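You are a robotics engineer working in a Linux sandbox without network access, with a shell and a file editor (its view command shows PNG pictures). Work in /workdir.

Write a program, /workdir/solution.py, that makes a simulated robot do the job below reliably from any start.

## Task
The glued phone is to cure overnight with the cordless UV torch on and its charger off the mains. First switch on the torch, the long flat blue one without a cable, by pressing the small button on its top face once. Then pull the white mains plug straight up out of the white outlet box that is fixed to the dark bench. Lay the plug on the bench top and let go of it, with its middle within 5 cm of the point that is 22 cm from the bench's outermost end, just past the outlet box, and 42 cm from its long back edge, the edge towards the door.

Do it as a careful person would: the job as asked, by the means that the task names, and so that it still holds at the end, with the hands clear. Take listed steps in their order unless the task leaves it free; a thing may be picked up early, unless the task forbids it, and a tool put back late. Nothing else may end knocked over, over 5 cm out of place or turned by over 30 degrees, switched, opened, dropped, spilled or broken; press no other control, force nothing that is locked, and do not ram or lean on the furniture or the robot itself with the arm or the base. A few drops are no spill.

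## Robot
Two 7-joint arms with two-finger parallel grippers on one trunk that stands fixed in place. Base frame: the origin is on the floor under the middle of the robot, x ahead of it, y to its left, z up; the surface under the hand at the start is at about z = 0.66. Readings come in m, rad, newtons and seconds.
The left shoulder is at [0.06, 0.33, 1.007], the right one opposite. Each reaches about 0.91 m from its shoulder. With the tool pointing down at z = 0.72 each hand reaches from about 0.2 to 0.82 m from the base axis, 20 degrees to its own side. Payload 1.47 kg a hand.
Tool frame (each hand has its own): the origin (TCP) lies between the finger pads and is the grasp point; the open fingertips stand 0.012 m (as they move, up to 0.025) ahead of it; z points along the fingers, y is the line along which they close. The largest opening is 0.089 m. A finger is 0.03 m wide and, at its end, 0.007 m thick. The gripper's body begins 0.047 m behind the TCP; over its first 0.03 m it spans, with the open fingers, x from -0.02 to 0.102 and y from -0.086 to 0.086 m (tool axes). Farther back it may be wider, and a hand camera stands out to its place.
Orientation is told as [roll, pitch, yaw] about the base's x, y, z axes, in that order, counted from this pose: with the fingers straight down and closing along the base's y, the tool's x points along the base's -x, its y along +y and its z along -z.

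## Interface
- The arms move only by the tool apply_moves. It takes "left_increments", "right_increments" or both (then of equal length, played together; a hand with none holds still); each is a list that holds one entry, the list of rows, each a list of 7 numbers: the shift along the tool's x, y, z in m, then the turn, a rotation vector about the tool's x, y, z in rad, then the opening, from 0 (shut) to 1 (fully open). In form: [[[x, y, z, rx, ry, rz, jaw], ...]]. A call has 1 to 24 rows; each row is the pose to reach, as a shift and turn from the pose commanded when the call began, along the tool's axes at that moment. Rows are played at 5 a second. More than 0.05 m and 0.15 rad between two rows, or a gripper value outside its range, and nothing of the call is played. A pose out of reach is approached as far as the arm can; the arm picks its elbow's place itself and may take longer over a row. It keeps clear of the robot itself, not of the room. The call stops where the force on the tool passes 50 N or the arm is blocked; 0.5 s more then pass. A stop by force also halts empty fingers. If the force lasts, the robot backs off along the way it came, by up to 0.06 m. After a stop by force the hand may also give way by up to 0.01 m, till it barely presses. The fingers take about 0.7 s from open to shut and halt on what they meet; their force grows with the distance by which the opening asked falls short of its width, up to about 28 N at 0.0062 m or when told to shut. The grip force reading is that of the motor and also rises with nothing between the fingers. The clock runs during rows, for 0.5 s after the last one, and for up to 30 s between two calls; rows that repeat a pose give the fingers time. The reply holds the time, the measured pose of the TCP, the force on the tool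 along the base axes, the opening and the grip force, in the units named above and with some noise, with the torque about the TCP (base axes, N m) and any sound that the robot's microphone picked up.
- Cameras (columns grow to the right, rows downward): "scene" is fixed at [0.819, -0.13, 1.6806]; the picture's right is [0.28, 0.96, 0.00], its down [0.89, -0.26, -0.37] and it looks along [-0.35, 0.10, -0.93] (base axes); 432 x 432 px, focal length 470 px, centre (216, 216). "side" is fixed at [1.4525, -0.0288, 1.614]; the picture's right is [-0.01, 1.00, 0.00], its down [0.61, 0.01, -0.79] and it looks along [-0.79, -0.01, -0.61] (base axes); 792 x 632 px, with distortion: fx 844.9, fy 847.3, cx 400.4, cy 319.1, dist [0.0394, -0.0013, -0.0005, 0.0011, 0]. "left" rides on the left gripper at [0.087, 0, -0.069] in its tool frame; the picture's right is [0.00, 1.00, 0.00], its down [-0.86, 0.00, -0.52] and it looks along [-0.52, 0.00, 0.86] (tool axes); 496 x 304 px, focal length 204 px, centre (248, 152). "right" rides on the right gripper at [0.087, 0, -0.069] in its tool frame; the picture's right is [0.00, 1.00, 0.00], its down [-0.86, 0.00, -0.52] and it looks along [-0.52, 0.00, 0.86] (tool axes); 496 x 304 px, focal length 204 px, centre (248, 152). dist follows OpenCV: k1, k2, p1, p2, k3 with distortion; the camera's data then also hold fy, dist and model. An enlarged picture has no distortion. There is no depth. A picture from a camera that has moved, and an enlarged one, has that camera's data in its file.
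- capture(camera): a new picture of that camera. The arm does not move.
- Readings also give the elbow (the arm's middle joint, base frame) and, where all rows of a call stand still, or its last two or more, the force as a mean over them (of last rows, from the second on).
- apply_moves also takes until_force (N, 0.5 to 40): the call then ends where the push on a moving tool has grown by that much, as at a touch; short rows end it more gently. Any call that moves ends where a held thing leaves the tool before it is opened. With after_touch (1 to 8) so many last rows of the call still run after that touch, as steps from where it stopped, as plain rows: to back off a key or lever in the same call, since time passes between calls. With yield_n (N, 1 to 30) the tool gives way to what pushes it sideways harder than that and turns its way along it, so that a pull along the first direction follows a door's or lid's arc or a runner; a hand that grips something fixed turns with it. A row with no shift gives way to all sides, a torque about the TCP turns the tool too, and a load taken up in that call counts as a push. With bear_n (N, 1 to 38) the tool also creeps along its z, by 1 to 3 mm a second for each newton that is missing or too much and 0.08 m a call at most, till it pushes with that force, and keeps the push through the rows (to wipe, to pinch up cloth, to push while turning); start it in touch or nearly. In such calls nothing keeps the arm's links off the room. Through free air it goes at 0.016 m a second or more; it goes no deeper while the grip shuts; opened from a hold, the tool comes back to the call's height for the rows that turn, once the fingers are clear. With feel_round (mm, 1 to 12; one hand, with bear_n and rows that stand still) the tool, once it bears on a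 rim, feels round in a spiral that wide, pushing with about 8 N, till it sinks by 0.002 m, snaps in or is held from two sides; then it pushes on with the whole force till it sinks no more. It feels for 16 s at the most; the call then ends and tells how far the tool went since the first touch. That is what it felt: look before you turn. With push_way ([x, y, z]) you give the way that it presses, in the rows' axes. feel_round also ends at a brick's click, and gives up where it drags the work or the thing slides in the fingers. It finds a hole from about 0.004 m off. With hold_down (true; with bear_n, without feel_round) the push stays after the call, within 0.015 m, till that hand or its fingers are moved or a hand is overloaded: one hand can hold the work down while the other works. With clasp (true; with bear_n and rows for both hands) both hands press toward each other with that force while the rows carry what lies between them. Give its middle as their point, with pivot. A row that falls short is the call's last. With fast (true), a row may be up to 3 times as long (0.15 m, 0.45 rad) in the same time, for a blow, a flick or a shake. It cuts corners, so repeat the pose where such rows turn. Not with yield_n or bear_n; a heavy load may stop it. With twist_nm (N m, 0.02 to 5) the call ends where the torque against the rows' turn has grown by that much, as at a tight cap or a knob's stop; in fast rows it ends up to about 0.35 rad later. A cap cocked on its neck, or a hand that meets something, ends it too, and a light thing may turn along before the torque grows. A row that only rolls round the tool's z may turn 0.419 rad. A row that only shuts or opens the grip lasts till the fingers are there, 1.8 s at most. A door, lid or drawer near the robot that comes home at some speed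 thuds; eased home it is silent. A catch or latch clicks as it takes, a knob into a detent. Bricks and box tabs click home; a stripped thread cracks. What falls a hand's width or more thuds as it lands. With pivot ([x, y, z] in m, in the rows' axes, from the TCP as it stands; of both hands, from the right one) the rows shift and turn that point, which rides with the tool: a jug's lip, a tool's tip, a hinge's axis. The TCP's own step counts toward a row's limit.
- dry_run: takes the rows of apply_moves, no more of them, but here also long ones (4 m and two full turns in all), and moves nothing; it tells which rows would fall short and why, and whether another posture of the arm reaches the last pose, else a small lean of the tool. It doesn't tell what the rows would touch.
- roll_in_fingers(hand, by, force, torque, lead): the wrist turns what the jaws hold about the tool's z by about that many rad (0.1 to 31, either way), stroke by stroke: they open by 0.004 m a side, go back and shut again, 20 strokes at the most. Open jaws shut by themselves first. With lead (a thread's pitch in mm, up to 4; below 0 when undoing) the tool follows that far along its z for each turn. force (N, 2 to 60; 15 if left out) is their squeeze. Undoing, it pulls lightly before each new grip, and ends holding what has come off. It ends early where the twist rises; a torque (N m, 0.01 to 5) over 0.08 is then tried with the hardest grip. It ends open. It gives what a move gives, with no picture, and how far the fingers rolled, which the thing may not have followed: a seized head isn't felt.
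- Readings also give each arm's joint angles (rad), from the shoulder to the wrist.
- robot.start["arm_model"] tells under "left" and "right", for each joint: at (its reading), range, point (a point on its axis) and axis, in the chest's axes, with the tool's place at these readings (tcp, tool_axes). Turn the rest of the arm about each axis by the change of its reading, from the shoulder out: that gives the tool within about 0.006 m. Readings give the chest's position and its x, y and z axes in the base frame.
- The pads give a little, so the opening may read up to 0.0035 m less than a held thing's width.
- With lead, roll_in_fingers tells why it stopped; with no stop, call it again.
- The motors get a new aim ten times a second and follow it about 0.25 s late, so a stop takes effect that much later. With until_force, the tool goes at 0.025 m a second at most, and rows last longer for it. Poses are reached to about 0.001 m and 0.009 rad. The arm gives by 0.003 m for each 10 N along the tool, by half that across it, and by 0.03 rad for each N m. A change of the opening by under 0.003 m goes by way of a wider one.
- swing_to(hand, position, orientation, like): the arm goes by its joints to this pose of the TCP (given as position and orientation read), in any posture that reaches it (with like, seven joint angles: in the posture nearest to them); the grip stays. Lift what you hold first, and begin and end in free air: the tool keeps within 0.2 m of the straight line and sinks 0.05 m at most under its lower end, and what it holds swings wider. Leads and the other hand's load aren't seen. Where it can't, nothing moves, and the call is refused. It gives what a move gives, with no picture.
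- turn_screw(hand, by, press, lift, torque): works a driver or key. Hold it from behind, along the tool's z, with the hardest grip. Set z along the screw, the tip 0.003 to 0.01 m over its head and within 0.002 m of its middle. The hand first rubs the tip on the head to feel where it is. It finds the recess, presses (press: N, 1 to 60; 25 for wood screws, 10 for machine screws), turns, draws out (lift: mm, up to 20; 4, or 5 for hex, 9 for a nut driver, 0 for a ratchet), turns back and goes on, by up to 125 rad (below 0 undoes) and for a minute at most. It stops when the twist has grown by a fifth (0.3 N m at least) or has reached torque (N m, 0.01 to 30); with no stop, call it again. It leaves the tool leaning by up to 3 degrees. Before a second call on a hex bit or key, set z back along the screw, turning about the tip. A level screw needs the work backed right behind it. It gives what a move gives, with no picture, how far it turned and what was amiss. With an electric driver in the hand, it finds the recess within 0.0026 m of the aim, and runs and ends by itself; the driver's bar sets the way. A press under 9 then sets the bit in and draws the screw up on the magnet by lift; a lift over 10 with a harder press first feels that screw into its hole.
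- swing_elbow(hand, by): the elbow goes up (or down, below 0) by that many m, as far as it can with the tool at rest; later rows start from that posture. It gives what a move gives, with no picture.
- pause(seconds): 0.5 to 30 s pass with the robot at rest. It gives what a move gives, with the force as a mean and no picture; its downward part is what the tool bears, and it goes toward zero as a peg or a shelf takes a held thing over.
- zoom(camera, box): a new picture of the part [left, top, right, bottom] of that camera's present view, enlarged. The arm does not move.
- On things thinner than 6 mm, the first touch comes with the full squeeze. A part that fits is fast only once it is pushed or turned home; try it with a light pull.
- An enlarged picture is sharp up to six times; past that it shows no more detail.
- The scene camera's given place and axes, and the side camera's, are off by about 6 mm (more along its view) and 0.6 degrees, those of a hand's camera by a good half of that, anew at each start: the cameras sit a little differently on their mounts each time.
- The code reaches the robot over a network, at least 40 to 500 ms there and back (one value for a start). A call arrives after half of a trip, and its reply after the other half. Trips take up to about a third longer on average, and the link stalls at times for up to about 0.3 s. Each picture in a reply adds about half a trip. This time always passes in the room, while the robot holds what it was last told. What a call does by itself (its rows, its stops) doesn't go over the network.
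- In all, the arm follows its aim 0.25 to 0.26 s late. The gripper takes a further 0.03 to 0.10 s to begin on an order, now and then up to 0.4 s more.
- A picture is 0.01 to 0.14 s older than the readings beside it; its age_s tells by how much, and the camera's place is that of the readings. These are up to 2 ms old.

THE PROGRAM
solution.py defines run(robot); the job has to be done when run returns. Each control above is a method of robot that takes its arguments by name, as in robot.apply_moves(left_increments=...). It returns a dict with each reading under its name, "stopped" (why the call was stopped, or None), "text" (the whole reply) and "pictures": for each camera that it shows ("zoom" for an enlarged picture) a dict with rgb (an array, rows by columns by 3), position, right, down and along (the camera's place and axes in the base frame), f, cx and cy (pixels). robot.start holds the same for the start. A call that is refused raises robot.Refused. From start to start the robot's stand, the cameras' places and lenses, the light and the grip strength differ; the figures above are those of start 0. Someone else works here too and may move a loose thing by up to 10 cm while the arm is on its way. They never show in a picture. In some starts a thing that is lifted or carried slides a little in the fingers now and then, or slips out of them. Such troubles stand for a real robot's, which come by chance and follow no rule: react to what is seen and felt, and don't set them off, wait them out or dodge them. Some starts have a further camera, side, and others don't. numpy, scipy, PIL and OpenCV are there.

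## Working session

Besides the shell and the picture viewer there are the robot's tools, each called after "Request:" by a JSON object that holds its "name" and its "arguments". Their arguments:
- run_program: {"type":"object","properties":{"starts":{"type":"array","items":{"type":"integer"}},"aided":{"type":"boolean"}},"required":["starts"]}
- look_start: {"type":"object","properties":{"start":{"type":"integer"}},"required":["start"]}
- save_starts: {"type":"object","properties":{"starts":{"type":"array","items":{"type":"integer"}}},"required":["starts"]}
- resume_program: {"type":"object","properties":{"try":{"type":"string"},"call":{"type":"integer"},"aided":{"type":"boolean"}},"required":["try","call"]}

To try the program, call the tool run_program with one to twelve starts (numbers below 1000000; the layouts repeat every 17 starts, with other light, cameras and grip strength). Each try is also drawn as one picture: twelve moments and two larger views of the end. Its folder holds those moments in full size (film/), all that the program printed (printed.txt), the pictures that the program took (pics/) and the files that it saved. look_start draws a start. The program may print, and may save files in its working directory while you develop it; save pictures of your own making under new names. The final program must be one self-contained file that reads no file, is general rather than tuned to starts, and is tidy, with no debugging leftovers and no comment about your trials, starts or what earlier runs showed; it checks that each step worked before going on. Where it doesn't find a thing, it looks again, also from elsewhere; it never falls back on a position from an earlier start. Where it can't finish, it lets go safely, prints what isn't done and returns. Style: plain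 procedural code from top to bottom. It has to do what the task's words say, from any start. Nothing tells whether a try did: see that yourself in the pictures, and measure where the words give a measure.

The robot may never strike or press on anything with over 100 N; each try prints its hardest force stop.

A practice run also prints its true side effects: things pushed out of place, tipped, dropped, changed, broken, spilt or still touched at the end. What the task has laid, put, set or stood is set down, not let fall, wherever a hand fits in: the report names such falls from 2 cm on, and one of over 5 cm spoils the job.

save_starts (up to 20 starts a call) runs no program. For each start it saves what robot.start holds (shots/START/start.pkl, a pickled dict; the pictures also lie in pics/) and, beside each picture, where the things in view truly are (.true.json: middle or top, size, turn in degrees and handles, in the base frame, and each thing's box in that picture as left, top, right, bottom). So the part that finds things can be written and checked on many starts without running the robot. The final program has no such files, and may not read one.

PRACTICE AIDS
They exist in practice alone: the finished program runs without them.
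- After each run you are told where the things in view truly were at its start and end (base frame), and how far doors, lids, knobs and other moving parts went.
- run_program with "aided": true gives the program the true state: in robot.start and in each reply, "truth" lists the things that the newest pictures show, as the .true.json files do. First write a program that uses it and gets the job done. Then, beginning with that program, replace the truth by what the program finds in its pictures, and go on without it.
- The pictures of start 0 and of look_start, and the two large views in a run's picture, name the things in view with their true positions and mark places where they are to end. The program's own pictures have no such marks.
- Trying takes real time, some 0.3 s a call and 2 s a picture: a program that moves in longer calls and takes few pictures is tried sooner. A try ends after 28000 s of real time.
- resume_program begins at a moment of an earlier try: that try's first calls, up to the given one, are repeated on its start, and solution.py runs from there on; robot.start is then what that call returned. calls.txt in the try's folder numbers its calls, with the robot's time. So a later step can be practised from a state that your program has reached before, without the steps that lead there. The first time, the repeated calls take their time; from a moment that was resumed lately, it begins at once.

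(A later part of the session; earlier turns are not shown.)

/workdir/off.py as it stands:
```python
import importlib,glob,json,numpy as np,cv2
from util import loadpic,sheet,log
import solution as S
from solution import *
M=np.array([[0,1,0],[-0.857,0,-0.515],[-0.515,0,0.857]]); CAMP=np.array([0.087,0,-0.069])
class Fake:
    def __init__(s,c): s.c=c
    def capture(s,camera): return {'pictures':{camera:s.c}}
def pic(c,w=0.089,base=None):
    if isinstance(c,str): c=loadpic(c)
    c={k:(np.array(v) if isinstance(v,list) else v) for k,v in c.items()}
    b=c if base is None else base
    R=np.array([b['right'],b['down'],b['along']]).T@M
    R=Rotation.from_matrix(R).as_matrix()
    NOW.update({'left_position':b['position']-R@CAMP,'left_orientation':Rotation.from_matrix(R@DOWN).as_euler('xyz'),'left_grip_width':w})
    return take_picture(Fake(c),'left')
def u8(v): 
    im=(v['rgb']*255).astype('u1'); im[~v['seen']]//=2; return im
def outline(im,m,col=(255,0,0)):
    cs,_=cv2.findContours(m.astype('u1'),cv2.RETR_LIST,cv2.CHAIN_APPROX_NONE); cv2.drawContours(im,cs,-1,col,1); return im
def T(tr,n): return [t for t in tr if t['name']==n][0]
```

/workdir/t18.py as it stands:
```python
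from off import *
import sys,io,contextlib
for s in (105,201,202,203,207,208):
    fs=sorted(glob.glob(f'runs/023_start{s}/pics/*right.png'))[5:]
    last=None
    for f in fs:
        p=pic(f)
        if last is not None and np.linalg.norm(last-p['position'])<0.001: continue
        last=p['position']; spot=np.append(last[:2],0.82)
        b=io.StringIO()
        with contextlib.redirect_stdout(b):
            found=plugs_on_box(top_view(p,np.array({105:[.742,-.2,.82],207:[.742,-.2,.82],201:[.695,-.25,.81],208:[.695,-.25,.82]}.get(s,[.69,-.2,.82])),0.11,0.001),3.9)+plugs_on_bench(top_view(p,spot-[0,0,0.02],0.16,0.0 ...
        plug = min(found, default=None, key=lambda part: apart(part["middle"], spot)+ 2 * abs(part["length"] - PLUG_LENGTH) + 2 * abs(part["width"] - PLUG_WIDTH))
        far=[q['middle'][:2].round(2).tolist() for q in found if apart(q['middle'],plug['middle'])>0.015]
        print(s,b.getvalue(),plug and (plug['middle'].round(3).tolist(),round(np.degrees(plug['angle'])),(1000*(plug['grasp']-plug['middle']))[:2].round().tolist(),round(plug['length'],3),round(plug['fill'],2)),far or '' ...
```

View /workdir/runs/054_start70070/film.png

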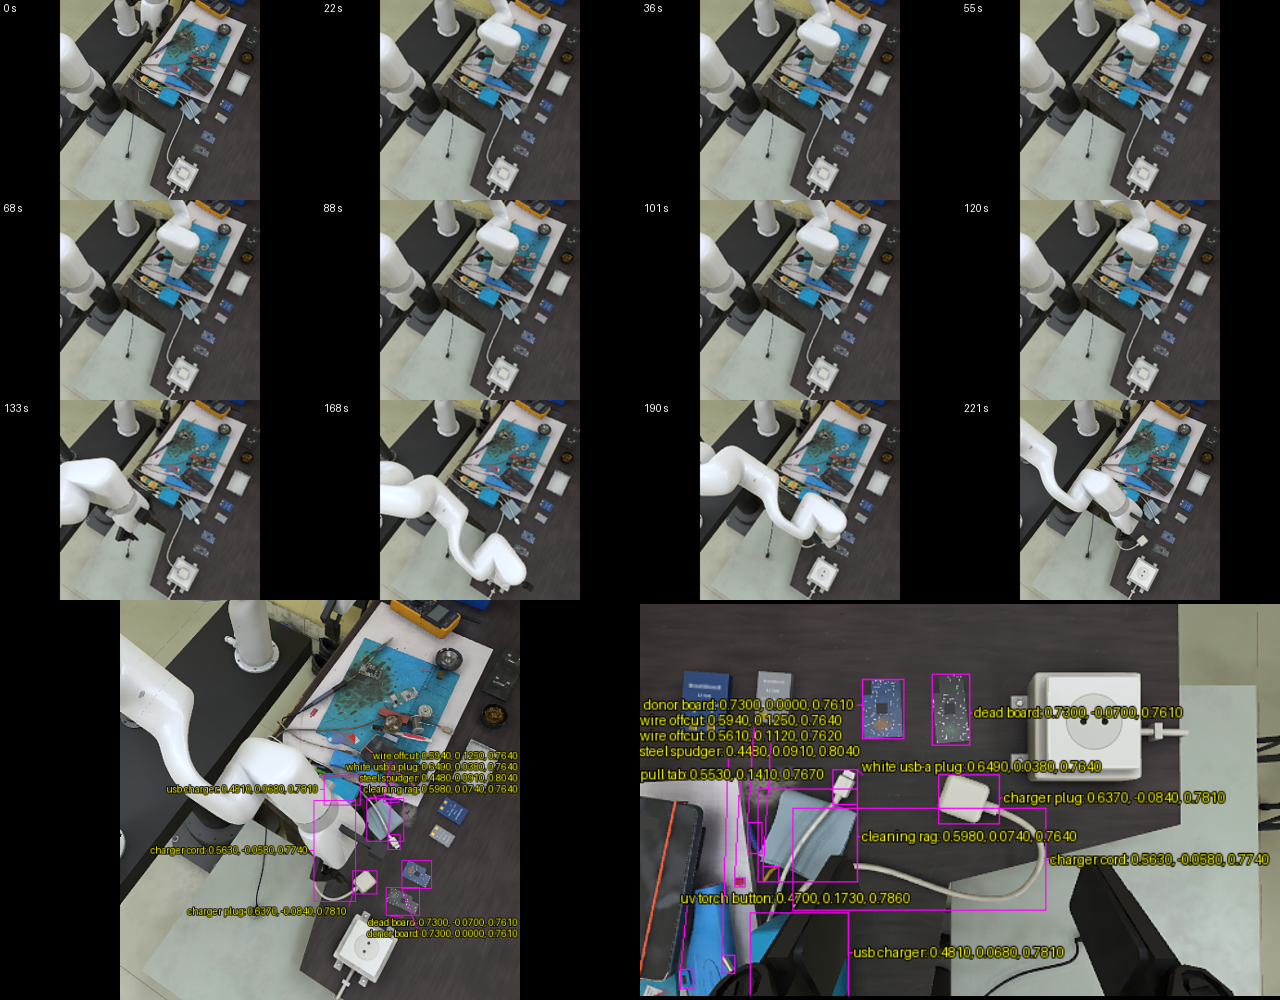

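```bash
cd /workdir; mkdir -p /tmp/a /tmp/b; sed "s/^    last=None/    last=None; getattr(S,'BALANCE',{}).clear(); pic(sorted(glob.glob(f'runs\/023_start{s}\/pics\/*right.png'))[1])/" t18.py > t29.py
for v in a:v10 b:v11; do d=/tmp/${v%:*}; cp off.py util.py t29.py $d/; cp ${v#*:}.py $d/solution.py; python $d/t29.py > $d/out.txt; done; wc -l /tmp/a/out.txt; python - <<'E'
import re,numpy as np
n=0
for a,b in zip(open('/tmp/a/out.txt'),open('/tmp/b/out.txt')):
    pa,pb=[re.search(r'\(\[([^\]]*)\], (-?\d+)',x) for x in (a,b)]
    if (pa is None)!=(pb is None) or (pa and (np.linalg.norm(np.subtract(eval(pa[1]),eval(pb[1])))>0.003 or np.cos(np.radians(int(pa[2])-int(pb[2])))<0.99)): print(a,b); n+=1
print('differences',n)
E
python -m pyflakes solution.py 2>&1 | head; diff v10.py solution.py
```

```text
62 /tmp/a/out.txt
207  ([0.751, -0.15, 0.82], 225, [0.0, 0.0], 0.038, 0.81) 
 207  ([0.751, -0.15, 0.82], 214, [0.0, 0.0], 0.039, 0.81) 

differences 1
python3.13: No module named pyflakes
15a16
> BENCH_COLOUR = np.array([1.05, 1.0, 0.97])  # red, green and blue in proportion: a slightly warm grey
19a21
> BALANCE = {}  # for each hand's camera: the gains on red, green and blue that undo its colour cast
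128a131,137
> def white_balance(pixels):
>     """The gains that give the darkest quarter of a wide view of the bench its true colour."""
>     value = pixels.max(1)
>     cast = pixels[value <= np.percentile(value, 25)].mean(0) / BENCH_COLOUR
>     return cast.max() / cast
> 
> 
145c154,156
<     return {**picture, "clear": clear}
---
>     if hand not in BALANCE:
>         BALANCE[hand] = white_balance(picture["rgb"][clear > 0])
>     return {**picture, "rgb": np.minimum(picture["rgb"] * BALANCE[hand], 255).astype("f4"), "clear": clear}
152c163
<     return {"middle": middle, "points": points, "cell": cell, "rgb": sample(picture, picture["rgb"].astype("f4") / 255, points),
---
>     return {"middle": middle, "points": points, "cell": cell, "rgb": sample(picture, picture["rgb"] / 255, points),
161c172
<         grey = picture["rgb"].astype("f4").mean(2)
---
>         grey = picture["rgb"].mean(2)
283,285c294,296
<     socket = rgb[strips(view, box["middle"], 0, (-0.02, 0.02), (0, 0.02))].max(1)
<     if not parts and socket.min() > 0.42 * np.median(socket):
<         parts = [box]  # glare can bleach the plug, but it still hides the socket's holes
---
>     if not parts or np.mean(rgb[face].max(1) > 0.98) > 0.3:  # glare bleaches the plug, but it still hides the socket's holes
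>         socket = rgb[strips(view, box["middle"], box["angle"], (-0.013, 0.013), (0, 0.013))].max(1)
>         parts = [box] if socket.min() > 0.65 * np.median(socket) else []
407c418
<     red, _, blue = sample(picture, picture["rgb"].astype("f4"), points)[sample(picture, picture["clear"], points) > 0.99].T
---
>     red, _, blue = sample(picture, picture["rgb"], points)[sample(picture, picture["clear"], points) > 0.99].T
486,487c497,498
<     spots = [likely] + [likely + 0.06 * heading(angle) for angle in np.arange(4) * np.pi / 2]
<     for look in range(7):
---
>     spots = [likely, *(likely + 0.06 * heading(angle) for angle in np.arange(4) * np.pi / 2), target, box["middle"]]
>     for look in range(len(spots) + 2):
```

Request:
{"name": "run_program", "arguments": {"starts": [123457,234581,345679,456793,567811,678923,789017,890131,901249,812353,723461,634577]}}

```text
start 123457: the program ran to its end; ended at 230 s after 118 calls; force stops 0; side effects: none; picture: runs/055_start123457/film.png
truly, at the start (base frame, m): uv torch button middle [0.52, 0.173, 0.786], slid to -0.0 (shut 0.0, open 0.002); charger plug middle [0.755, -0.2, 0.802], turned -90.0 degrees; steel spudger middle [0.498, 0.091, 0.804], turned 121.0 degrees; gold usb plug middle [0.476, 0.083, 0.78], turned -85.0 degrees; cream usb plug middle [0.478, 0.061, 0.78], turned -85.0 degrees; glue tube middle [0.392, 0.088, 0.775], turned -93.0 degrees; white usb plug middle [0.48, 0.042, 0.78], turned -85.0 degrees; blue bit holder middle [0.446, 0.111, 0.763], turned -71.0 degrees; green screwdriver middle [0.497, 0.106, 0.765], turned -83.0 degrees; usb charger middle [0.531, 0.068, 0.781], turned -85.0 degrees; black usb-c plug middle [0.411, 0.112, 0.763], turned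 -86.0 degrees; uv curing torch middle [0.535, 0.16, 0.776], turned -79.0 degrees; round opening pick middle [0.445, 0.2, 0.77], turned -90.0 degrees; cable tag middle [0.395, 0.105, 0.762], turned -90.0 degrees; brown usb-c plug middle [0.495, 0.182, 0.769], turned -76.0 degrees; foil scrap middle [0.467, 0.07, 0.761], turned -90.0 degrees
truly, at the end (base frame, m): uv torch button middle [0.52, 0.173, 0.786], slid to -0.0 (shut 0.0, open 0.002); charger plug middle [0.681, -0.089, 0.781], turned -20.0 degrees; charger cord middle [0.61, -0.059, 0.773]; white usb-a plug middle [0.699, 0.038, 0.764], turned -117.0 degrees; dead board middle [0.78, -0.07, 0.761], turned -84.0 degrees; cleaning rag middle [0.648, 0.074, 0.764]; donor board middle [0.78, 0.0, 0.761], turned -87.0 degrees; wire offcut middle [0.593, 0.076, 0.762], turned -90.0 degrees; usb charger middle [0.531, 0.068, 0.781], turned -85.0 degrees; white usb plug middle [0.48, 0.042, 0.78], turned -85.0 degrees; steel spudger middle [0.498, 0.091, 0.804], turned 121.0 degrees; wire offcut middle [0.611, 0.112, 0.762], turned -90.0 degrees; cream usb plug middle [0.478, 0.061, 0.78], turned -85.0 degrees; wire offcut middle [0.644, 0.125, 0.764], turned -153.0 degrees; gold usb plug middle [0.476, 0.083, 0.78], turned -85.0 degrees; rubber foot middle [0.482, 0.072, 0.763], turned -90.0 degrees
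truly, parts that move: uv torch button slides from 0 (shut) to 2 (open) mm: -0 at the start, -0 to 1.5 on the way, -0 at the end; tweezer leaf turns from 0 (shut) to 10 (open) degrees: -0 at the start, -0 to -0 on the way, -0 at the end
Done: the torch is on, and the plug lies at its place on the bench.

start 234581: the program ran to its end; ended at 234 s after 119 calls; force stops 0; side effects: none; picture: runs/055_start234581/film.png
truly, at the start (base frame, m): uv torch button middle [0.47, 0.173, 0.786], slid to -0.0 (shut 0.0, open 0.002); charger plug middle [0.705, -0.2, 0.802], turned -90.0 degrees; steel spudger middle [0.448, 0.091, 0.804], turned 121.0 degrees; rubber band middle [0.554, 0.189, 0.791], turned -101.0 degrees; smartphone middle [0.556, 0.205, 0.791], turned -99.0 degrees; uv curing torch middle [0.485, 0.16, 0.776], turned -79.0 degrees; red backing film middle [0.415, 0.21, 0.77], turned -90.0 degrees; brown usb-c plug middle [0.445, 0.182, 0.769], turned -76.0 degrees; dirty usb cable middle [0.404, 0.233, 0.771]; flux tin middle [0.503, 0.304, 0.786], turned -90.0 degrees; round opening pick middle [0.395, 0.2, 0.77], turned -90.0 degrees; contact eraser middle [0.516, 0.273, 0.773], turned -90.0 degrees; cleaning toothbrush middle [0.535, 0.296, 0.777], turned -73.0 degrees; gold usb plug middle [0.426, 0.083, 0.78], turned -85.0 degrees; red rubbing stone middle [0.493, 0.331, 0.776], turned -82.0 degrees; usb charger middle [0.481, 0.068, 0.781], turned -85.0 degrees
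truly, at the end (base frame, m): uv torch button middle [0.471, 0.171, 0.786], slid to -0.0 (shut 0.0, open 0.002); charger plug middle [0.633, -0.089, 0.781], turned -21.0 degrees; charger cord middle [0.561, -0.059, 0.773]; white usb-a plug middle [0.649, 0.038, 0.764], turned -117.0 degrees; dead board middle [0.73, -0.07, 0.761], turned -84.0 degrees; cleaning rag middle [0.598, 0.074, 0.764]; donor board middle [0.73, 0.0, 0.761], turned -87.0 degrees; wire offcut middle [0.543, 0.076, 0.762], turned -90.0 degrees; usb charger middle [0.481, 0.068, 0.781], turned -85.0 degrees; white usb plug middle [0.43, 0.042, 0.78], turned -85.0 degrees; steel spudger middle [0.448, 0.091, 0.804], turned 121.0 degrees; wire offcut middle [0.561, 0.112, 0.762], turned -90.0 degrees; cream usb plug middle [0.428, 0.061, 0.78], turned -85.0 degrees; wire offcut middle [0.594, 0.125, 0.764], turned -153.0 degrees; rubber foot middle [0.432, 0.072, 0.763], turned -90.0 degrees; gold usb plug middle [0.426, 0.083, 0.78], turned -85.0 degrees
truly, parts that move: uv torch button slides from 0 (shut) to 2 (open) mm: -0 at the start, -0 to 1.5 on the way, -0 at the end
Done: the torch is on, and the plug lies at its place on the bench.

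start 345679: the program ran to its end; ended at 228 s after 117 calls; force stops 0; side effects: none; picture: runs/055_start345679/film.png
truly, at the start (base frame, m): uv torch button middle [0.47, 0.123, 0.786], slid to -0.0 (shut 0.0, open 0.002); charger plug middle [0.705, -0.25, 0.802], turned -90.0 degrees; steel spudger middle [0.448, 0.041, 0.804], turned 121.0 degrees; uv curing torch middle [0.485, 0.11, 0.776], turned -79.0 degrees; brown usb-c plug middle [0.445, 0.132, 0.769], turned -76.0 degrees; rubber band middle [0.554, 0.139, 0.791], turned -101.0 degrees; red backing film middle [0.415, 0.16, 0.77], turned -90.0 degrees; smartphone middle [0.556, 0.155, 0.791], turned -99.0 degrees; round opening pick middle [0.395, 0.15, 0.77], turned -90.0 degrees; gold usb plug middle [0.426, 0.033, 0.78], turned -85.0 degrees; dirty usb cable middle [0.404, 0.183, 0.771]; usb charger middle [0.481, 0.018, 0.781], turned -85.0 degrees; cream usb plug middle [0.428, 0.011, 0.78], turned -85.0 degrees; green screwdriver middle [0.447, 0.056, 0.765], turned -83.0 degrees; rubber block middle [0.548, 0.178, 0.778], turned -100.0 degrees; blue bit holder middle [0.396, 0.061, 0.763], turned -71.0 degrees
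truly, at the end (base frame, m): uv torch button middle [0.47, 0.123, 0.786], slid to -0.0 (shut 0.0, open 0.002); charger plug middle [0.625, -0.145, 0.781], turned -23.0 degrees; charger cord middle [0.555, -0.11, 0.773]; white usb-a plug middle [0.649, -0.012, 0.764], turned -117.0 degrees; dead board middle [0.73, -0.12, 0.761], turned -84.0 degrees; cleaning rag middle [0.598, 0.024, 0.764]; usb charger middle [0.481, 0.018, 0.781], turned -85.0 degrees; wire offcut middle [0.543, 0.026, 0.762], turned -90.0 degrees; donor board middle [0.73, -0.05, 0.761], turned -87.0 degrees; white usb plug middle [0.43, -0.008, 0.78], turned -85.0 degrees; steel spudger middle [0.448, 0.041, 0.804], turned 121.0 degrees; cream usb plug middle [0.428, 0.011, 0.78], turned -85.0 degrees; wire offcut middle [0.561, 0.062, 0.762], turned -90.0 degrees; wire offcut middle [0.594, 0.075, 0.764], turned -153.0 degrees; rubber foot middle [0.432, 0.022, 0.763], turned -90.0 degrees; gold usb plug middle [0.426, 0.033, 0.78], turned -85.0 degrees
truly, parts that move: uv torch button slides from 0 (shut) to 2 (open) mm: -0 at the start, -0 to 1.5 on the way, -0 at the end; tweezer leaf turns from 0 (shut) to 10 (open) degrees: -0 at the start, -0 to -0 on the way, -0 at the end
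Done: the torch is on, and the plug lies at its place on the bench.

start 456793: the program ran to its end; ended at 223 s after 123 calls; force stops 0; side effects: none; picture: runs/055_start456793/film.png
truly, at the start (base frame, m): uv torch button middle [0.52, 0.173, 0.786], slid to -0.0 (shut 0.0, open 0.002); charger plug middle [0.755, -0.2, 0.802], turned -90.0 degrees; steel spudger middle [0.498, 0.091, 0.804], turned 121.0 degrees; gold usb plug middle [0.476, 0.083, 0.78], turned -85.0 degrees; cream usb plug middle [0.478, 0.061, 0.78], turned -85.0 degrees; glue tube middle [0.392, 0.088, 0.775], turned -93.0 degrees; blue bit holder middle [0.446, 0.111, 0.763], turned -71.0 degrees; green screwdriver middle [0.497, 0.106, 0.765], turned -83.0 degrees; white usb plug middle [0.48, 0.042, 0.78], turned -85.0 degrees; round opening pick middle [0.445, 0.2, 0.77], turned -90.0 degrees; uv curing torch middle [0.535, 0.16, 0.776], turned -79.0 degrees; black usb-c plug middle [0.411, 0.112, 0.763], turned -86.0 degrees; brown usb-c plug middle [0.495, 0.182, 0.769], turned -76.0 degrees; usb charger middle [0.531, 0.068, 0.781], turned -85.0 degrees; red backing film middle [0.465, 0.21, 0.77], turned -90.0 degrees; cable tag middle [0.395, 0.105, 0.762], turned -90.0 degrees
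truly, at the end (base frame, m): uv torch button middle [0.52, 0.173, 0.786], slid to -0.0 (shut 0.0, open 0.002); charger plug middle [0.681, -0.093, 0.781], turned -23.0 degrees; charger cord middle [0.609, -0.06, 0.774]; white usb-a plug middle [0.699, 0.038, 0.764], turned -117.0 degrees; dead board middle [0.78, -0.07, 0.761], turned -84.0 degrees; cleaning rag middle [0.648, 0.074, 0.764]; donor board middle [0.78, 0.0, 0.761], turned -87.0 degrees; wire offcut middle [0.593, 0.076, 0.762], turned -90.0 degrees; usb charger middle [0.531, 0.068, 0.781], turned -85.0 degrees; white usb plug middle [0.48, 0.042, 0.78], turned -85.0 degrees; steel spudger middle [0.498, 0.091, 0.804], turned 121.0 degrees; wire offcut middle [0.611, 0.112, 0.762], turned -90.0 degrees; cream usb plug middle [0.478, 0.061, 0.78], turned -85.0 degrees; wire offcut middle [0.644, 0.124, 0.764], turned -153.0 degrees; gold usb plug middle [0.476, 0.083, 0.78], turned -85.0 degrees; rubber foot middle [0.482, 0.072, 0.763], turned -90.0 degrees
truly, parts that move: uv torch button slides from 0 (shut) to 2 (open) mm: -0 at the start, -0 to 1.5 on the way, -0 at the end; tweezer leaf turns from 0 (shut) to 10 (open) degrees: -0 at the start, -0 to -0 on the way, -0 at the end
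Done: the torch is on, and the plug lies at its place on the bench.

start 567811: the program ran to its end; ended at 219 s after 126 calls; force stops 0; side effects: none; picture: runs/055_start567811/film.png
truly, at the start (base frame, m): uv torch button middle [0.47, 0.173, 0.786], slid to -0.0 (shut 0.0, open 0.002); charger plug middle [0.705, -0.2, 0.802], turned -90.0 degrees; steel spudger middle [0.448, 0.091, 0.804], turned 121.0 degrees; gold usb plug middle [0.426, 0.083, 0.78], turned -85.0 degrees; usb charger middle [0.481, 0.068, 0.781], turned -85.0 degrees; cream usb plug middle [0.428, 0.061, 0.78], turned -85.0 degrees; uv curing torch middle [0.485, 0.16, 0.776], turned -79.0 degrees; white usb plug middle [0.43, 0.042, 0.78], turned -85.0 degrees; green screwdriver middle [0.447, 0.106, 0.765], turned -83.0 degrees; brown usb-c plug middle [0.445, 0.182, 0.769], turned -76.0 degrees; blue bit holder middle [0.396, 0.111, 0.763], turned -71.0 degrees; rubber band middle [0.554, 0.189, 0.791], turned -101.0 degrees; foil scrap middle [0.417, 0.07, 0.761], turned -90.0 degrees; round opening pick middle [0.395, 0.2, 0.77], turned -90.0 degrees; red backing film middle [0.415, 0.21, 0.77], turned -90.0 degrees; glue tube middle [0.342, 0.088, 0.775], turned -93.0 degrees
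truly, at the end (base frame, m): uv torch button middle [0.47, 0.173, 0.786], slid to -0.0 (shut 0.0, open 0.002); charger plug middle [0.633, -0.1, 0.781], turned -25.0 degrees; charger cord middle [0.559, -0.061, 0.773]; white usb-a plug middle [0.649, 0.038, 0.764], turned -117.0 degrees; dead board middle [0.73, -0.07, 0.761], turned -84.0 degrees; cleaning rag middle [0.598, 0.074, 0.764]; donor board middle [0.73, 0.0, 0.761], turned -87.0 degrees; wire offcut middle [0.543, 0.076, 0.762], turned -90.0 degrees; usb charger middle [0.481, 0.068, 0.781], turned -85.0 degrees; white usb plug middle [0.43, 0.042, 0.78], turned -85.0 degrees; steel spudger middle [0.448, 0.091, 0.804], turned 121.0 degrees; wire offcut middle [0.561, 0.112, 0.762], turned -90.0 degrees; cream usb plug middle [0.428, 0.061, 0.78], turned -85.0 degrees; wire offcut middle [0.594, 0.125, 0.764], turned -153.0 degrees; rubber foot middle [0.432, 0.072, 0.763], turned -90.0 degrees; gold usb plug middle [0.426, 0.083, 0.78], turned -85.0 degrees
truly, parts that move: uv torch button slides from 0 (shut) to 2 (open) mm: -0 at the start, -0 to 1.5 on the way, -0 at the end
Done: the torch is on, and the plug lies at its place on the bench.

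start 678923: the program ran to its end; ended at 227 s after 119 calls; force stops 0; side effects: none; picture: runs/055_start678923/film.png
truly, at the start (base frame, m): uv torch button middle [0.47, 0.173, 0.786], slid to -0.0 (shut 0.0, open 0.002); charger plug middle [0.705, -0.2, 0.802], turned -90.0 degrees; steel spudger middle [0.448, 0.091, 0.804], turned 121.0 degrees; gold usb plug middle [0.426, 0.083, 0.78], turned -85.0 degrees; uv curing torch middle [0.485, 0.16, 0.776], turned -79.0 degrees; usb charger middle [0.481, 0.068, 0.781], turned -85.0 degrees; cream usb plug middle [0.428, 0.061, 0.78], turned -85.0 degrees; white usb plug middle [0.43, 0.042, 0.78], turned -85.0 degrees; green screwdriver middle [0.447, 0.106, 0.765], turned -83.0 degrees; brown usb-c plug middle [0.445, 0.182, 0.769], turned -76.0 degrees; rubber band middle [0.554, 0.189, 0.791], turned -101.0 degrees; blue bit holder middle [0.396, 0.111, 0.763], turned -71.0 degrees; red backing film middle [0.415, 0.21, 0.77], turned -90.0 degrees; round opening pick middle [0.395, 0.2, 0.77], turned -90.0 degrees; foil scrap middle [0.417, 0.07, 0.761], turned -90.0 degrees; smartphone middle [0.556, 0.205, 0.791], turned -99.0 degrees
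truly, at the end (base frame, m): uv torch button middle [0.47, 0.173, 0.786], slid to -0.0 (shut 0.0, open 0.002); charger plug middle [0.627, -0.094, 0.781], turned -21.0 degrees; charger cord middle [0.558, -0.06, 0.774]; white usb-a plug middle [0.649, 0.038, 0.764], turned -117.0 degrees; dead board middle [0.73, -0.07, 0.761], turned -84.0 degrees; cleaning rag middle [0.598, 0.074, 0.764]; donor board middle [0.73, 0.0, 0.761], turned -87.0 degrees; wire offcut middle [0.543, 0.076, 0.762], turned -90.0 degrees; usb charger middle [0.481, 0.068, 0.781], turned -85.0 degrees; white usb plug middle [0.43, 0.042, 0.78], turned -85.0 degrees; steel spudger middle [0.448, 0.091, 0.804], turned 121.0 degrees; cream usb plug middle [0.428, 0.061, 0.78], turned -85.0 degrees; wire offcut middle [0.561, 0.112, 0.762], turned -90.0 degrees; wire offcut middle [0.594, 0.125, 0.764], turned -153.0 degrees; rubber foot middle [0.432, 0.072, 0.763], turned -90.0 degrees; gold usb plug middle [0.426, 0.083, 0.78], turned -85.0 degrees
truly, parts that move: uv torch button slides from 0 (shut) to 2 (open) mm: -0 at the start, -0 to 1.5 on the way, -0 at the end
Done: the torch is on, and the plug lies at its place on the bench.

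start 789017: the program ran to its end; ended at 226 s after 124 calls; force stops 0; side effects: none; picture: runs/055_start789017/film.png
truly, at the start (base frame, m): uv torch button middle [0.47, 0.173, 0.786], slid to -0.0 (shut 0.0, open 0.002); charger plug middle [0.705, -0.2, 0.802], turned -90.0 degrees; steel spudger middle [0.448, 0.091, 0.804], turned 121.0 degrees; uv curing torch middle [0.485, 0.16, 0.776], turned -79.0 degrees; gold usb plug middle [0.426, 0.083, 0.78], turned -85.0 degrees; brown usb-c plug middle [0.445, 0.182, 0.769], turned -76.0 degrees; cream usb plug middle [0.428, 0.061, 0.78], turned -85.0 degrees; usb charger middle [0.481, 0.068, 0.781], turned -85.0 degrees; rubber band middle [0.554, 0.189, 0.791], turned -101.0 degrees; red backing film middle [0.415, 0.21, 0.77], turned -90.0 degrees; round opening pick middle [0.395, 0.2, 0.77], turned -90.0 degrees; green screwdriver middle [0.447, 0.106, 0.765], turned -83.0 degrees; smartphone middle [0.556, 0.205, 0.791], turned -99.0 degrees; white usb plug middle [0.43, 0.042, 0.78], turned -85.0 degrees; dirty usb cable middle [0.404, 0.233, 0.771]; blue bit holder middle [0.396, 0.111, 0.763], turned -71.0 degrees
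truly, at the end (base frame, m): uv torch button middle [0.47, 0.173, 0.786], slid to -0.0 (shut 0.0, open 0.002); charger plug middle [0.629, -0.09, 0.781], turned -21.0 degrees; charger cord middle [0.559, -0.059, 0.774]; white usb-a plug middle [0.649, 0.038, 0.764], turned -117.0 degrees; dead board middle [0.73, -0.07, 0.761], turned -84.0 degrees; cleaning rag middle [0.598, 0.074, 0.764]; donor board middle [0.73, 0.0, 0.761], turned -87.0 degrees; wire offcut middle [0.543, 0.076, 0.762], turned -90.0 degrees; usb charger middle [0.481, 0.068, 0.781], turned -85.0 degrees; white usb plug middle [0.43, 0.042, 0.78], turned -85.0 degrees; steel spudger middle [0.448, 0.091, 0.804], turned 121.0 degrees; wire offcut middle [0.561, 0.112, 0.762], turned -90.0 degrees; cream usb plug middle [0.428, 0.061, 0.78], turned -85.0 degrees; wire offcut middle [0.594, 0.125, 0.764], turned -153.0 degrees; rubber foot middle [0.432, 0.072, 0.763], turned -90.0 degrees; gold usb plug middle [0.426, 0.083, 0.78], turned -85.0 degrees
truly, parts that move: uv torch button slides from 0 (shut) to 2 (open) mm: -0 at the start, -0 to 1.5 on the way, -0 at the end
Done: the torch is on, and the plug lies at its place on the bench.

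start 890131: the program ran to its end; ended at 211 s after 122 calls; force stops 0; side effects: none; picture: runs/055_start890131/film.png
truly, at the start (base frame, m): uv torch button middle [0.47, 0.173, 0.786], slid to -0.0 (shut 0.0, open 0.002); charger plug middle [0.705, -0.2, 0.802], turned -90.0 degrees; steel spudger middle [0.448, 0.091, 0.804], turned 121.0 degrees; uv curing torch middle [0.485, 0.16, 0.776], turned -79.0 degrees; gold usb plug middle [0.426, 0.083, 0.78], turned -85.0 degrees; brown usb-c plug middle [0.445, 0.182, 0.769], turned -76.0 degrees; usb charger middle [0.481, 0.068, 0.781], turned -85.0 degrees; cream usb plug middle [0.428, 0.061, 0.78], turned -85.0 degrees; green screwdriver middle [0.447, 0.106, 0.765], turned -83.0 degrees; red backing film middle [0.415, 0.21, 0.77], turned -90.0 degrees; rubber band middle [0.554, 0.189, 0.791], turned -101.0 degrees; round opening pick middle [0.395, 0.2, 0.77], turned -90.0 degrees; white usb plug middle [0.43, 0.042, 0.78], turned -85.0 degrees; blue bit holder middle [0.396, 0.111, 0.763], turned -71.0 degrees; smartphone middle [0.556, 0.205, 0.791], turned -99.0 degrees; dirty usb cable middle [0.404, 0.233, 0.771]
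truly, at the end (base frame, m): uv torch button middle [0.47, 0.173, 0.786], slid to -0.0 (shut 0.0, open 0.002); charger plug middle [0.636, -0.093, 0.781], turned -24.0 degrees; charger cord middle [0.561, -0.06, 0.774]; white usb-a plug middle [0.649, 0.038, 0.764], turned -117.0 degrees; dead board middle [0.73, -0.07, 0.761], turned -84.0 degrees; cleaning rag middle [0.598, 0.074, 0.764]; donor board middle [0.73, 0.0, 0.761], turned -87.0 degrees; wire offcut middle [0.543, 0.076, 0.762], turned -90.0 degrees; usb charger middle [0.481, 0.068, 0.781], turned -85.0 degrees; white usb plug middle [0.43, 0.042, 0.78], turned -85.0 degrees; steel spudger middle [0.448, 0.091, 0.804], turned 121.0 degrees; wire offcut middle [0.561, 0.112, 0.762], turned -90.0 degrees; cream usb plug middle [0.428, 0.061, 0.78], turned -85.0 degrees; wire offcut middle [0.594, 0.125, 0.764], turned -153.0 degrees; rubber foot middle [0.432, 0.072, 0.763], turned -90.0 degrees; gold usb plug middle [0.426, 0.083, 0.78], turned -85.0 degrees
truly, parts that move: uv torch button slides from 0 (shut) to 2 (open) mm: -0 at the start, -0 to 1.5 on the way, -0 at the end
Done: the torch is on, and the plug lies at its place on the bench.

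start 901249: the program ran to its end; ended at 228 s after 125 calls; force stops 0; side effects: none; picture: runs/055_start901249/film.png
truly, at the start (base frame, m): uv torch button middle [0.47, 0.173, 0.786], slid to -0.0 (shut 0.0, open 0.002); charger plug middle [0.705, -0.2, 0.802], turned -90.0 degrees; steel spudger middle [0.448, 0.091, 0.804], turned 121.0 degrees; uv curing torch middle [0.485, 0.16, 0.776], turned -79.0 degrees; gold usb plug middle [0.426, 0.083, 0.78], turned -85.0 degrees; brown usb-c plug middle [0.445, 0.182, 0.769], turned -76.0 degrees; cream usb plug middle [0.428, 0.061, 0.78], turned -85.0 degrees; usb charger middle [0.481, 0.068, 0.781], turned -85.0 degrees; red backing film middle [0.415, 0.21, 0.77], turned -90.0 degrees; green screwdriver middle [0.447, 0.106, 0.765], turned -83.0 degrees; round opening pick middle [0.395, 0.2, 0.77], turned -90.0 degrees; rubber band middle [0.554, 0.189, 0.791], turned -101.0 degrees; white usb plug middle [0.43, 0.042, 0.78], turned -85.0 degrees; blue bit holder middle [0.396, 0.111, 0.763], turned -71.0 degrees; smartphone middle [0.556, 0.205, 0.791], turned -99.0 degrees; dirty usb cable middle [0.404, 0.233, 0.771]
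truly, at the end (base frame, m): uv torch button middle [0.47, 0.173, 0.786], slid to -0.0 (shut 0.0, open 0.002); charger plug middle [0.64, -0.087, 0.781], turned -21.0 degrees; charger cord middle [0.564, -0.059, 0.774]; white usb-a plug middle [0.649, 0.038, 0.764], turned -117.0 degrees; dead board middle [0.73, -0.07, 0.761], turned -84.0 degrees; donor board middle [0.73, 0.0, 0.761], turned -87.0 degrees; cleaning rag middle [0.598, 0.074, 0.764]; wire offcut middle [0.543, 0.076, 0.762], turned -90.0 degrees; usb charger middle [0.481, 0.068, 0.781], turned -85.0 degrees; white usb plug middle [0.43, 0.042, 0.78], turned -85.0 degrees; steel spudger middle [0.448, 0.091, 0.804], turned 121.0 degrees; wire offcut middle [0.561, 0.112, 0.762], turned -90.0 degrees; wire offcut middle [0.594, 0.125, 0.764], turned -153.0 degrees; cream usb plug middle [0.428, 0.061, 0.78], turned -85.0 degrees; pull tab middle [0.553, 0.141, 0.767], turned -90.0 degrees; rubber foot middle [0.432, 0.072, 0.763], turned -90.0 degrees
truly, parts that move: uv torch button slides from 0 (shut) to 2 (open) mm: -0 at the start, -0 to 1.5 on the way, -0 at the end
Done: the torch is on, and the plug lies at its place on the bench.

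start 812353: the program ran to its end; ended at 216 s after 110 calls; force stops 0; side effects: none; picture: runs/055_start812353/film.png
truly, at the start (base frame, m): uv torch button middle [0.47, 0.173, 0.786], slid to -0.0 (shut 0.0, open 0.002); charger plug middle [0.705, -0.2, 0.802], turned -90.0 degrees; steel spudger middle [0.448, 0.091, 0.804], turned 121.0 degrees; uv curing torch middle [0.485, 0.16, 0.776], turned -79.0 degrees; brown usb-c plug middle [0.445, 0.182, 0.769], turned -76.0 degrees; red backing film middle [0.415, 0.21, 0.77], turned -90.0 degrees; gold usb plug middle [0.426, 0.083, 0.78], turned -85.0 degrees; round opening pick middle [0.395, 0.2, 0.77], turned -90.0 degrees; dirty usb cable middle [0.404, 0.233, 0.771]; rubber band middle [0.554, 0.189, 0.791], turned -101.0 degrees; cream usb plug middle [0.428, 0.061, 0.78], turned -85.0 degrees; smartphone middle [0.556, 0.205, 0.791], turned -99.0 degrees; usb charger middle [0.481, 0.068, 0.781], turned -85.0 degrees; green screwdriver middle [0.447, 0.106, 0.765], turned -83.0 degrees; blue bit holder middle [0.396, 0.111, 0.763], turned -71.0 degrees; white usb plug middle [0.43, 0.042, 0.78], turned -85.0 degrees
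truly, at the end (base frame, m): uv torch button middle [0.47, 0.173, 0.786], slid to -0.0 (shut 0.0, open 0.002); charger plug middle [0.633, -0.093, 0.781], turned -23.0 degrees; charger cord middle [0.56, -0.06, 0.773]; white usb-a plug middle [0.649, 0.038, 0.764], turned -117.0 degrees; dead board middle [0.73, -0.07, 0.761], turned -84.0 degrees; cleaning rag middle [0.598, 0.074, 0.764]; donor board middle [0.73, 0.0, 0.761], turned -87.0 degrees; wire offcut middle [0.543, 0.076, 0.762], turned -90.0 degrees; usb charger middle [0.481, 0.068, 0.781], turned -85.0 degrees; white usb plug middle [0.43, 0.042, 0.78], turned -85.0 degrees; steel spudger middle [0.448, 0.091, 0.804], turned 121.0 degrees; wire offcut middle [0.561, 0.112, 0.762], turned -90.0 degrees; cream usb plug middle [0.428, 0.061, 0.78], turned -85.0 degrees; wire offcut middle [0.594, 0.125, 0.764], turned -153.0 degrees; rubber foot middle [0.432, 0.072, 0.763], turned -90.0 degrees; gold usb plug middle [0.426, 0.083, 0.78], turned -85.0 degrees
truly, parts that move: uv torch button slides from 0 (shut) to 2 (open) mm: -0 at the start, -0 to 1.5 on the way, -0 at the end
Done: the torch is on, and the plug lies at its place on the bench.

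start 723461: the program ran to its end; ended at 223 s after 120 calls; force stops 0; side effects: none; picture: runs/055_start723461/film.png
truly, at the start (base frame, m): uv torch button middle [0.52, 0.173, 0.786], slid to -0.0 (shut 0.0, open 0.002); charger plug middle [0.755, -0.2, 0.802], turned -90.0 degrees; steel spudger middle [0.498, 0.091, 0.804], turned 121.0 degrees; round opening pick middle [0.445, 0.2, 0.77], turned -90.0 degrees; red backing film middle [0.465, 0.21, 0.77], turned -90.0 degrees; dirty usb cable middle [0.454, 0.233, 0.771]; brown usb-c plug middle [0.495, 0.182, 0.769], turned -76.0 degrees; gold usb plug middle [0.476, 0.083, 0.78], turned -85.0 degrees; black usb-c plug middle [0.411, 0.112, 0.763], turned -86.0 degrees; blue bit holder middle [0.446, 0.111, 0.763], turned -71.0 degrees; uv curing torch middle [0.535, 0.16, 0.776], turned -79.0 degrees; glue tube middle [0.392, 0.088, 0.775], turned -93.0 degrees; cable tag middle [0.395, 0.105, 0.762], turned -90.0 degrees; green screwdriver middle [0.497, 0.106, 0.765], turned -83.0 degrees; cream usb plug middle [0.478, 0.061, 0.78], turned -85.0 degrees; white usb plug middle [0.48, 0.042, 0.78], turned -85.0 degrees
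truly, at the end (base frame, m): uv torch button middle [0.52, 0.173, 0.786], slid to -0.0 (shut 0.0, open 0.002); charger plug middle [0.685, -0.09, 0.781], turned -20.0 degrees; charger cord middle [0.612, -0.06, 0.774]; white usb-a plug middle [0.699, 0.038, 0.764], turned -117.0 degrees; dead board middle [0.78, -0.07, 0.761], turned -84.0 degrees; cleaning rag middle [0.648, 0.074, 0.764]; donor board middle [0.78, 0.0, 0.761], turned -87.0 degrees; wire offcut middle [0.593, 0.076, 0.762], turned -90.0 degrees; usb charger middle [0.531, 0.068, 0.781], turned -85.0 degrees; white usb plug middle [0.48, 0.042, 0.78], turned -85.0 degrees; steel spudger middle [0.498, 0.091, 0.804], turned 121.0 degrees; wire offcut middle [0.611, 0.112, 0.762], turned -90.0 degrees; cream usb plug middle [0.478, 0.061, 0.78], turned -85.0 degrees; wire offcut middle [0.644, 0.125, 0.764], turned -153.0 degrees; rubber foot middle [0.482, 0.072, 0.763], turned -90.0 degrees; gold usb plug middle [0.476, 0.083, 0.78], turned -85.0 degrees
truly, parts that move: uv torch button slides from 0 (shut) to 2 (open) mm: -0 at the start, -0 to 1.5 on the way, -0 at the end; tweezer leaf turns from 0 (shut) to 10 (open) degrees: -0 at the start, -0 to -0 on the way, -0 at the end
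Done: the torch is on, and the plug lies at its place on the bench.

start 634577: the program ran to its end; ended at 259 s after 126 calls; force stops 0; side effects: none; picture: runs/055_start634577/film.png
truly, at the start (base frame, m): uv torch button middle [0.47, 0.123, 0.786], slid to -0.0 (shut 0.0, open 0.002); charger plug middle [0.705, -0.25, 0.802], turned -90.0 degrees; steel spudger middle [0.448, 0.041, 0.804], turned 121.0 degrees; uv curing torch middle [0.485, 0.11, 0.776], turned -79.0 degrees; brown usb-c plug middle [0.445, 0.132, 0.769], turned -76.0 degrees; red backing film middle [0.415, 0.16, 0.77], turned -90.0 degrees; rubber band middle [0.554, 0.139, 0.791], turned -101.0 degrees; round opening pick middle [0.395, 0.15, 0.77], turned -90.0 degrees; dirty usb cable middle [0.404, 0.183, 0.771]; smartphone middle [0.556, 0.155, 0.791], turned -99.0 degrees; gold usb plug middle [0.426, 0.033, 0.78], turned -85.0 degrees; rubber block middle [0.548, 0.178, 0.778], turned -100.0 degrees; flux tin middle [0.503, 0.254, 0.786], turned -90.0 degrees; green screwdriver middle [0.447, 0.056, 0.765], turned -83.0 degrees; usb charger middle [0.481, 0.018, 0.781], turned -85.0 degrees; contact eraser middle [0.516, 0.223, 0.773], turned -90.0 degrees
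truly, at the end (base frame, m): uv torch button middle [0.47, 0.123, 0.786], slid to -0.0 (shut 0.0, open 0.002); charger plug middle [0.629, -0.145, 0.781], turned -23.0 degrees; charger cord middle [0.558, -0.11, 0.773]; white usb-a plug middle [0.649, -0.012, 0.764], turned -117.0 degrees; dead board middle [0.73, -0.12, 0.761], turned -84.0 degrees; cleaning rag middle [0.598, 0.024, 0.764]; donor board middle [0.73, -0.05, 0.761], turned -87.0 degrees; wire offcut middle [0.543, 0.026, 0.762], turned -90.0 degrees; usb charger middle [0.481, 0.018, 0.781], turned -85.0 degrees; white usb plug middle [0.43, -0.008, 0.78], turned -85.0 degrees; steel spudger middle [0.448, 0.041, 0.804], turned 121.0 degrees; wire offcut middle [0.561, 0.062, 0.762], turned -90.0 degrees; cream usb plug middle [0.428, 0.011, 0.78], turned -85.0 degrees; wire offcut middle [0.594, 0.075, 0.764], turned -153.0 degrees; rubber foot middle [0.432, 0.022, 0.763], turned -90.0 degrees; gold usb plug middle [0.426, 0.033, 0.78], turned -85.0 degrees
truly, parts that move: uv torch button slides from 0 (shut) to 2 (open) mm: -0 at the start, -0 to 1.5 on the way, -0 at the end
Done: the torch is on, and the plug lies at its place on the bench.
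```

```bash
cd /workdir; python - <<'E'
import numpy as np
A,B,C=(.755,-.2),(.705,-.2),(.705,-.25)
R={123457:(A,(.681,-.089)),234581:(B,(.633,-.089)),345679:(C,(.625,-.145)),456793:(A,(.681,-.093)),567811:(B,(.633,-.1)),678923:(B,(.627,-.094)),789017:(B,(.629,-.09)),890131:(B,(.636,-.093)),901249:(B,(.64,-.087)),812353:(B,(.633,-.093)),723461:(A,(.685,-.09)),634577:(C,(.629,-.145))}
print({k:round(1000*np.linalg.norm(np.add(a,(-.077,.111))-b)) for k,(a,b) in R.items()})
E
cmp solution.py runs/055_start634577/solution.py && echo "solution.py is the tried version"; grep -nE "open\(|import |DEBUG|truth" solution.py
```

```text
{123457: 3, 234581: 5, 345679: 7, 456793: 5, 567811: 12, 678923: 5, 789017: 1, 890131: 9, 901249: 12, 812353: 6, 723461: 7, 634577: 6}
solution.py is the tried version
2:import re
4:import cv2
5:import numpy as np
6:from scipy import ndimage
7:from scipy.spatial.transform import Rotation
```

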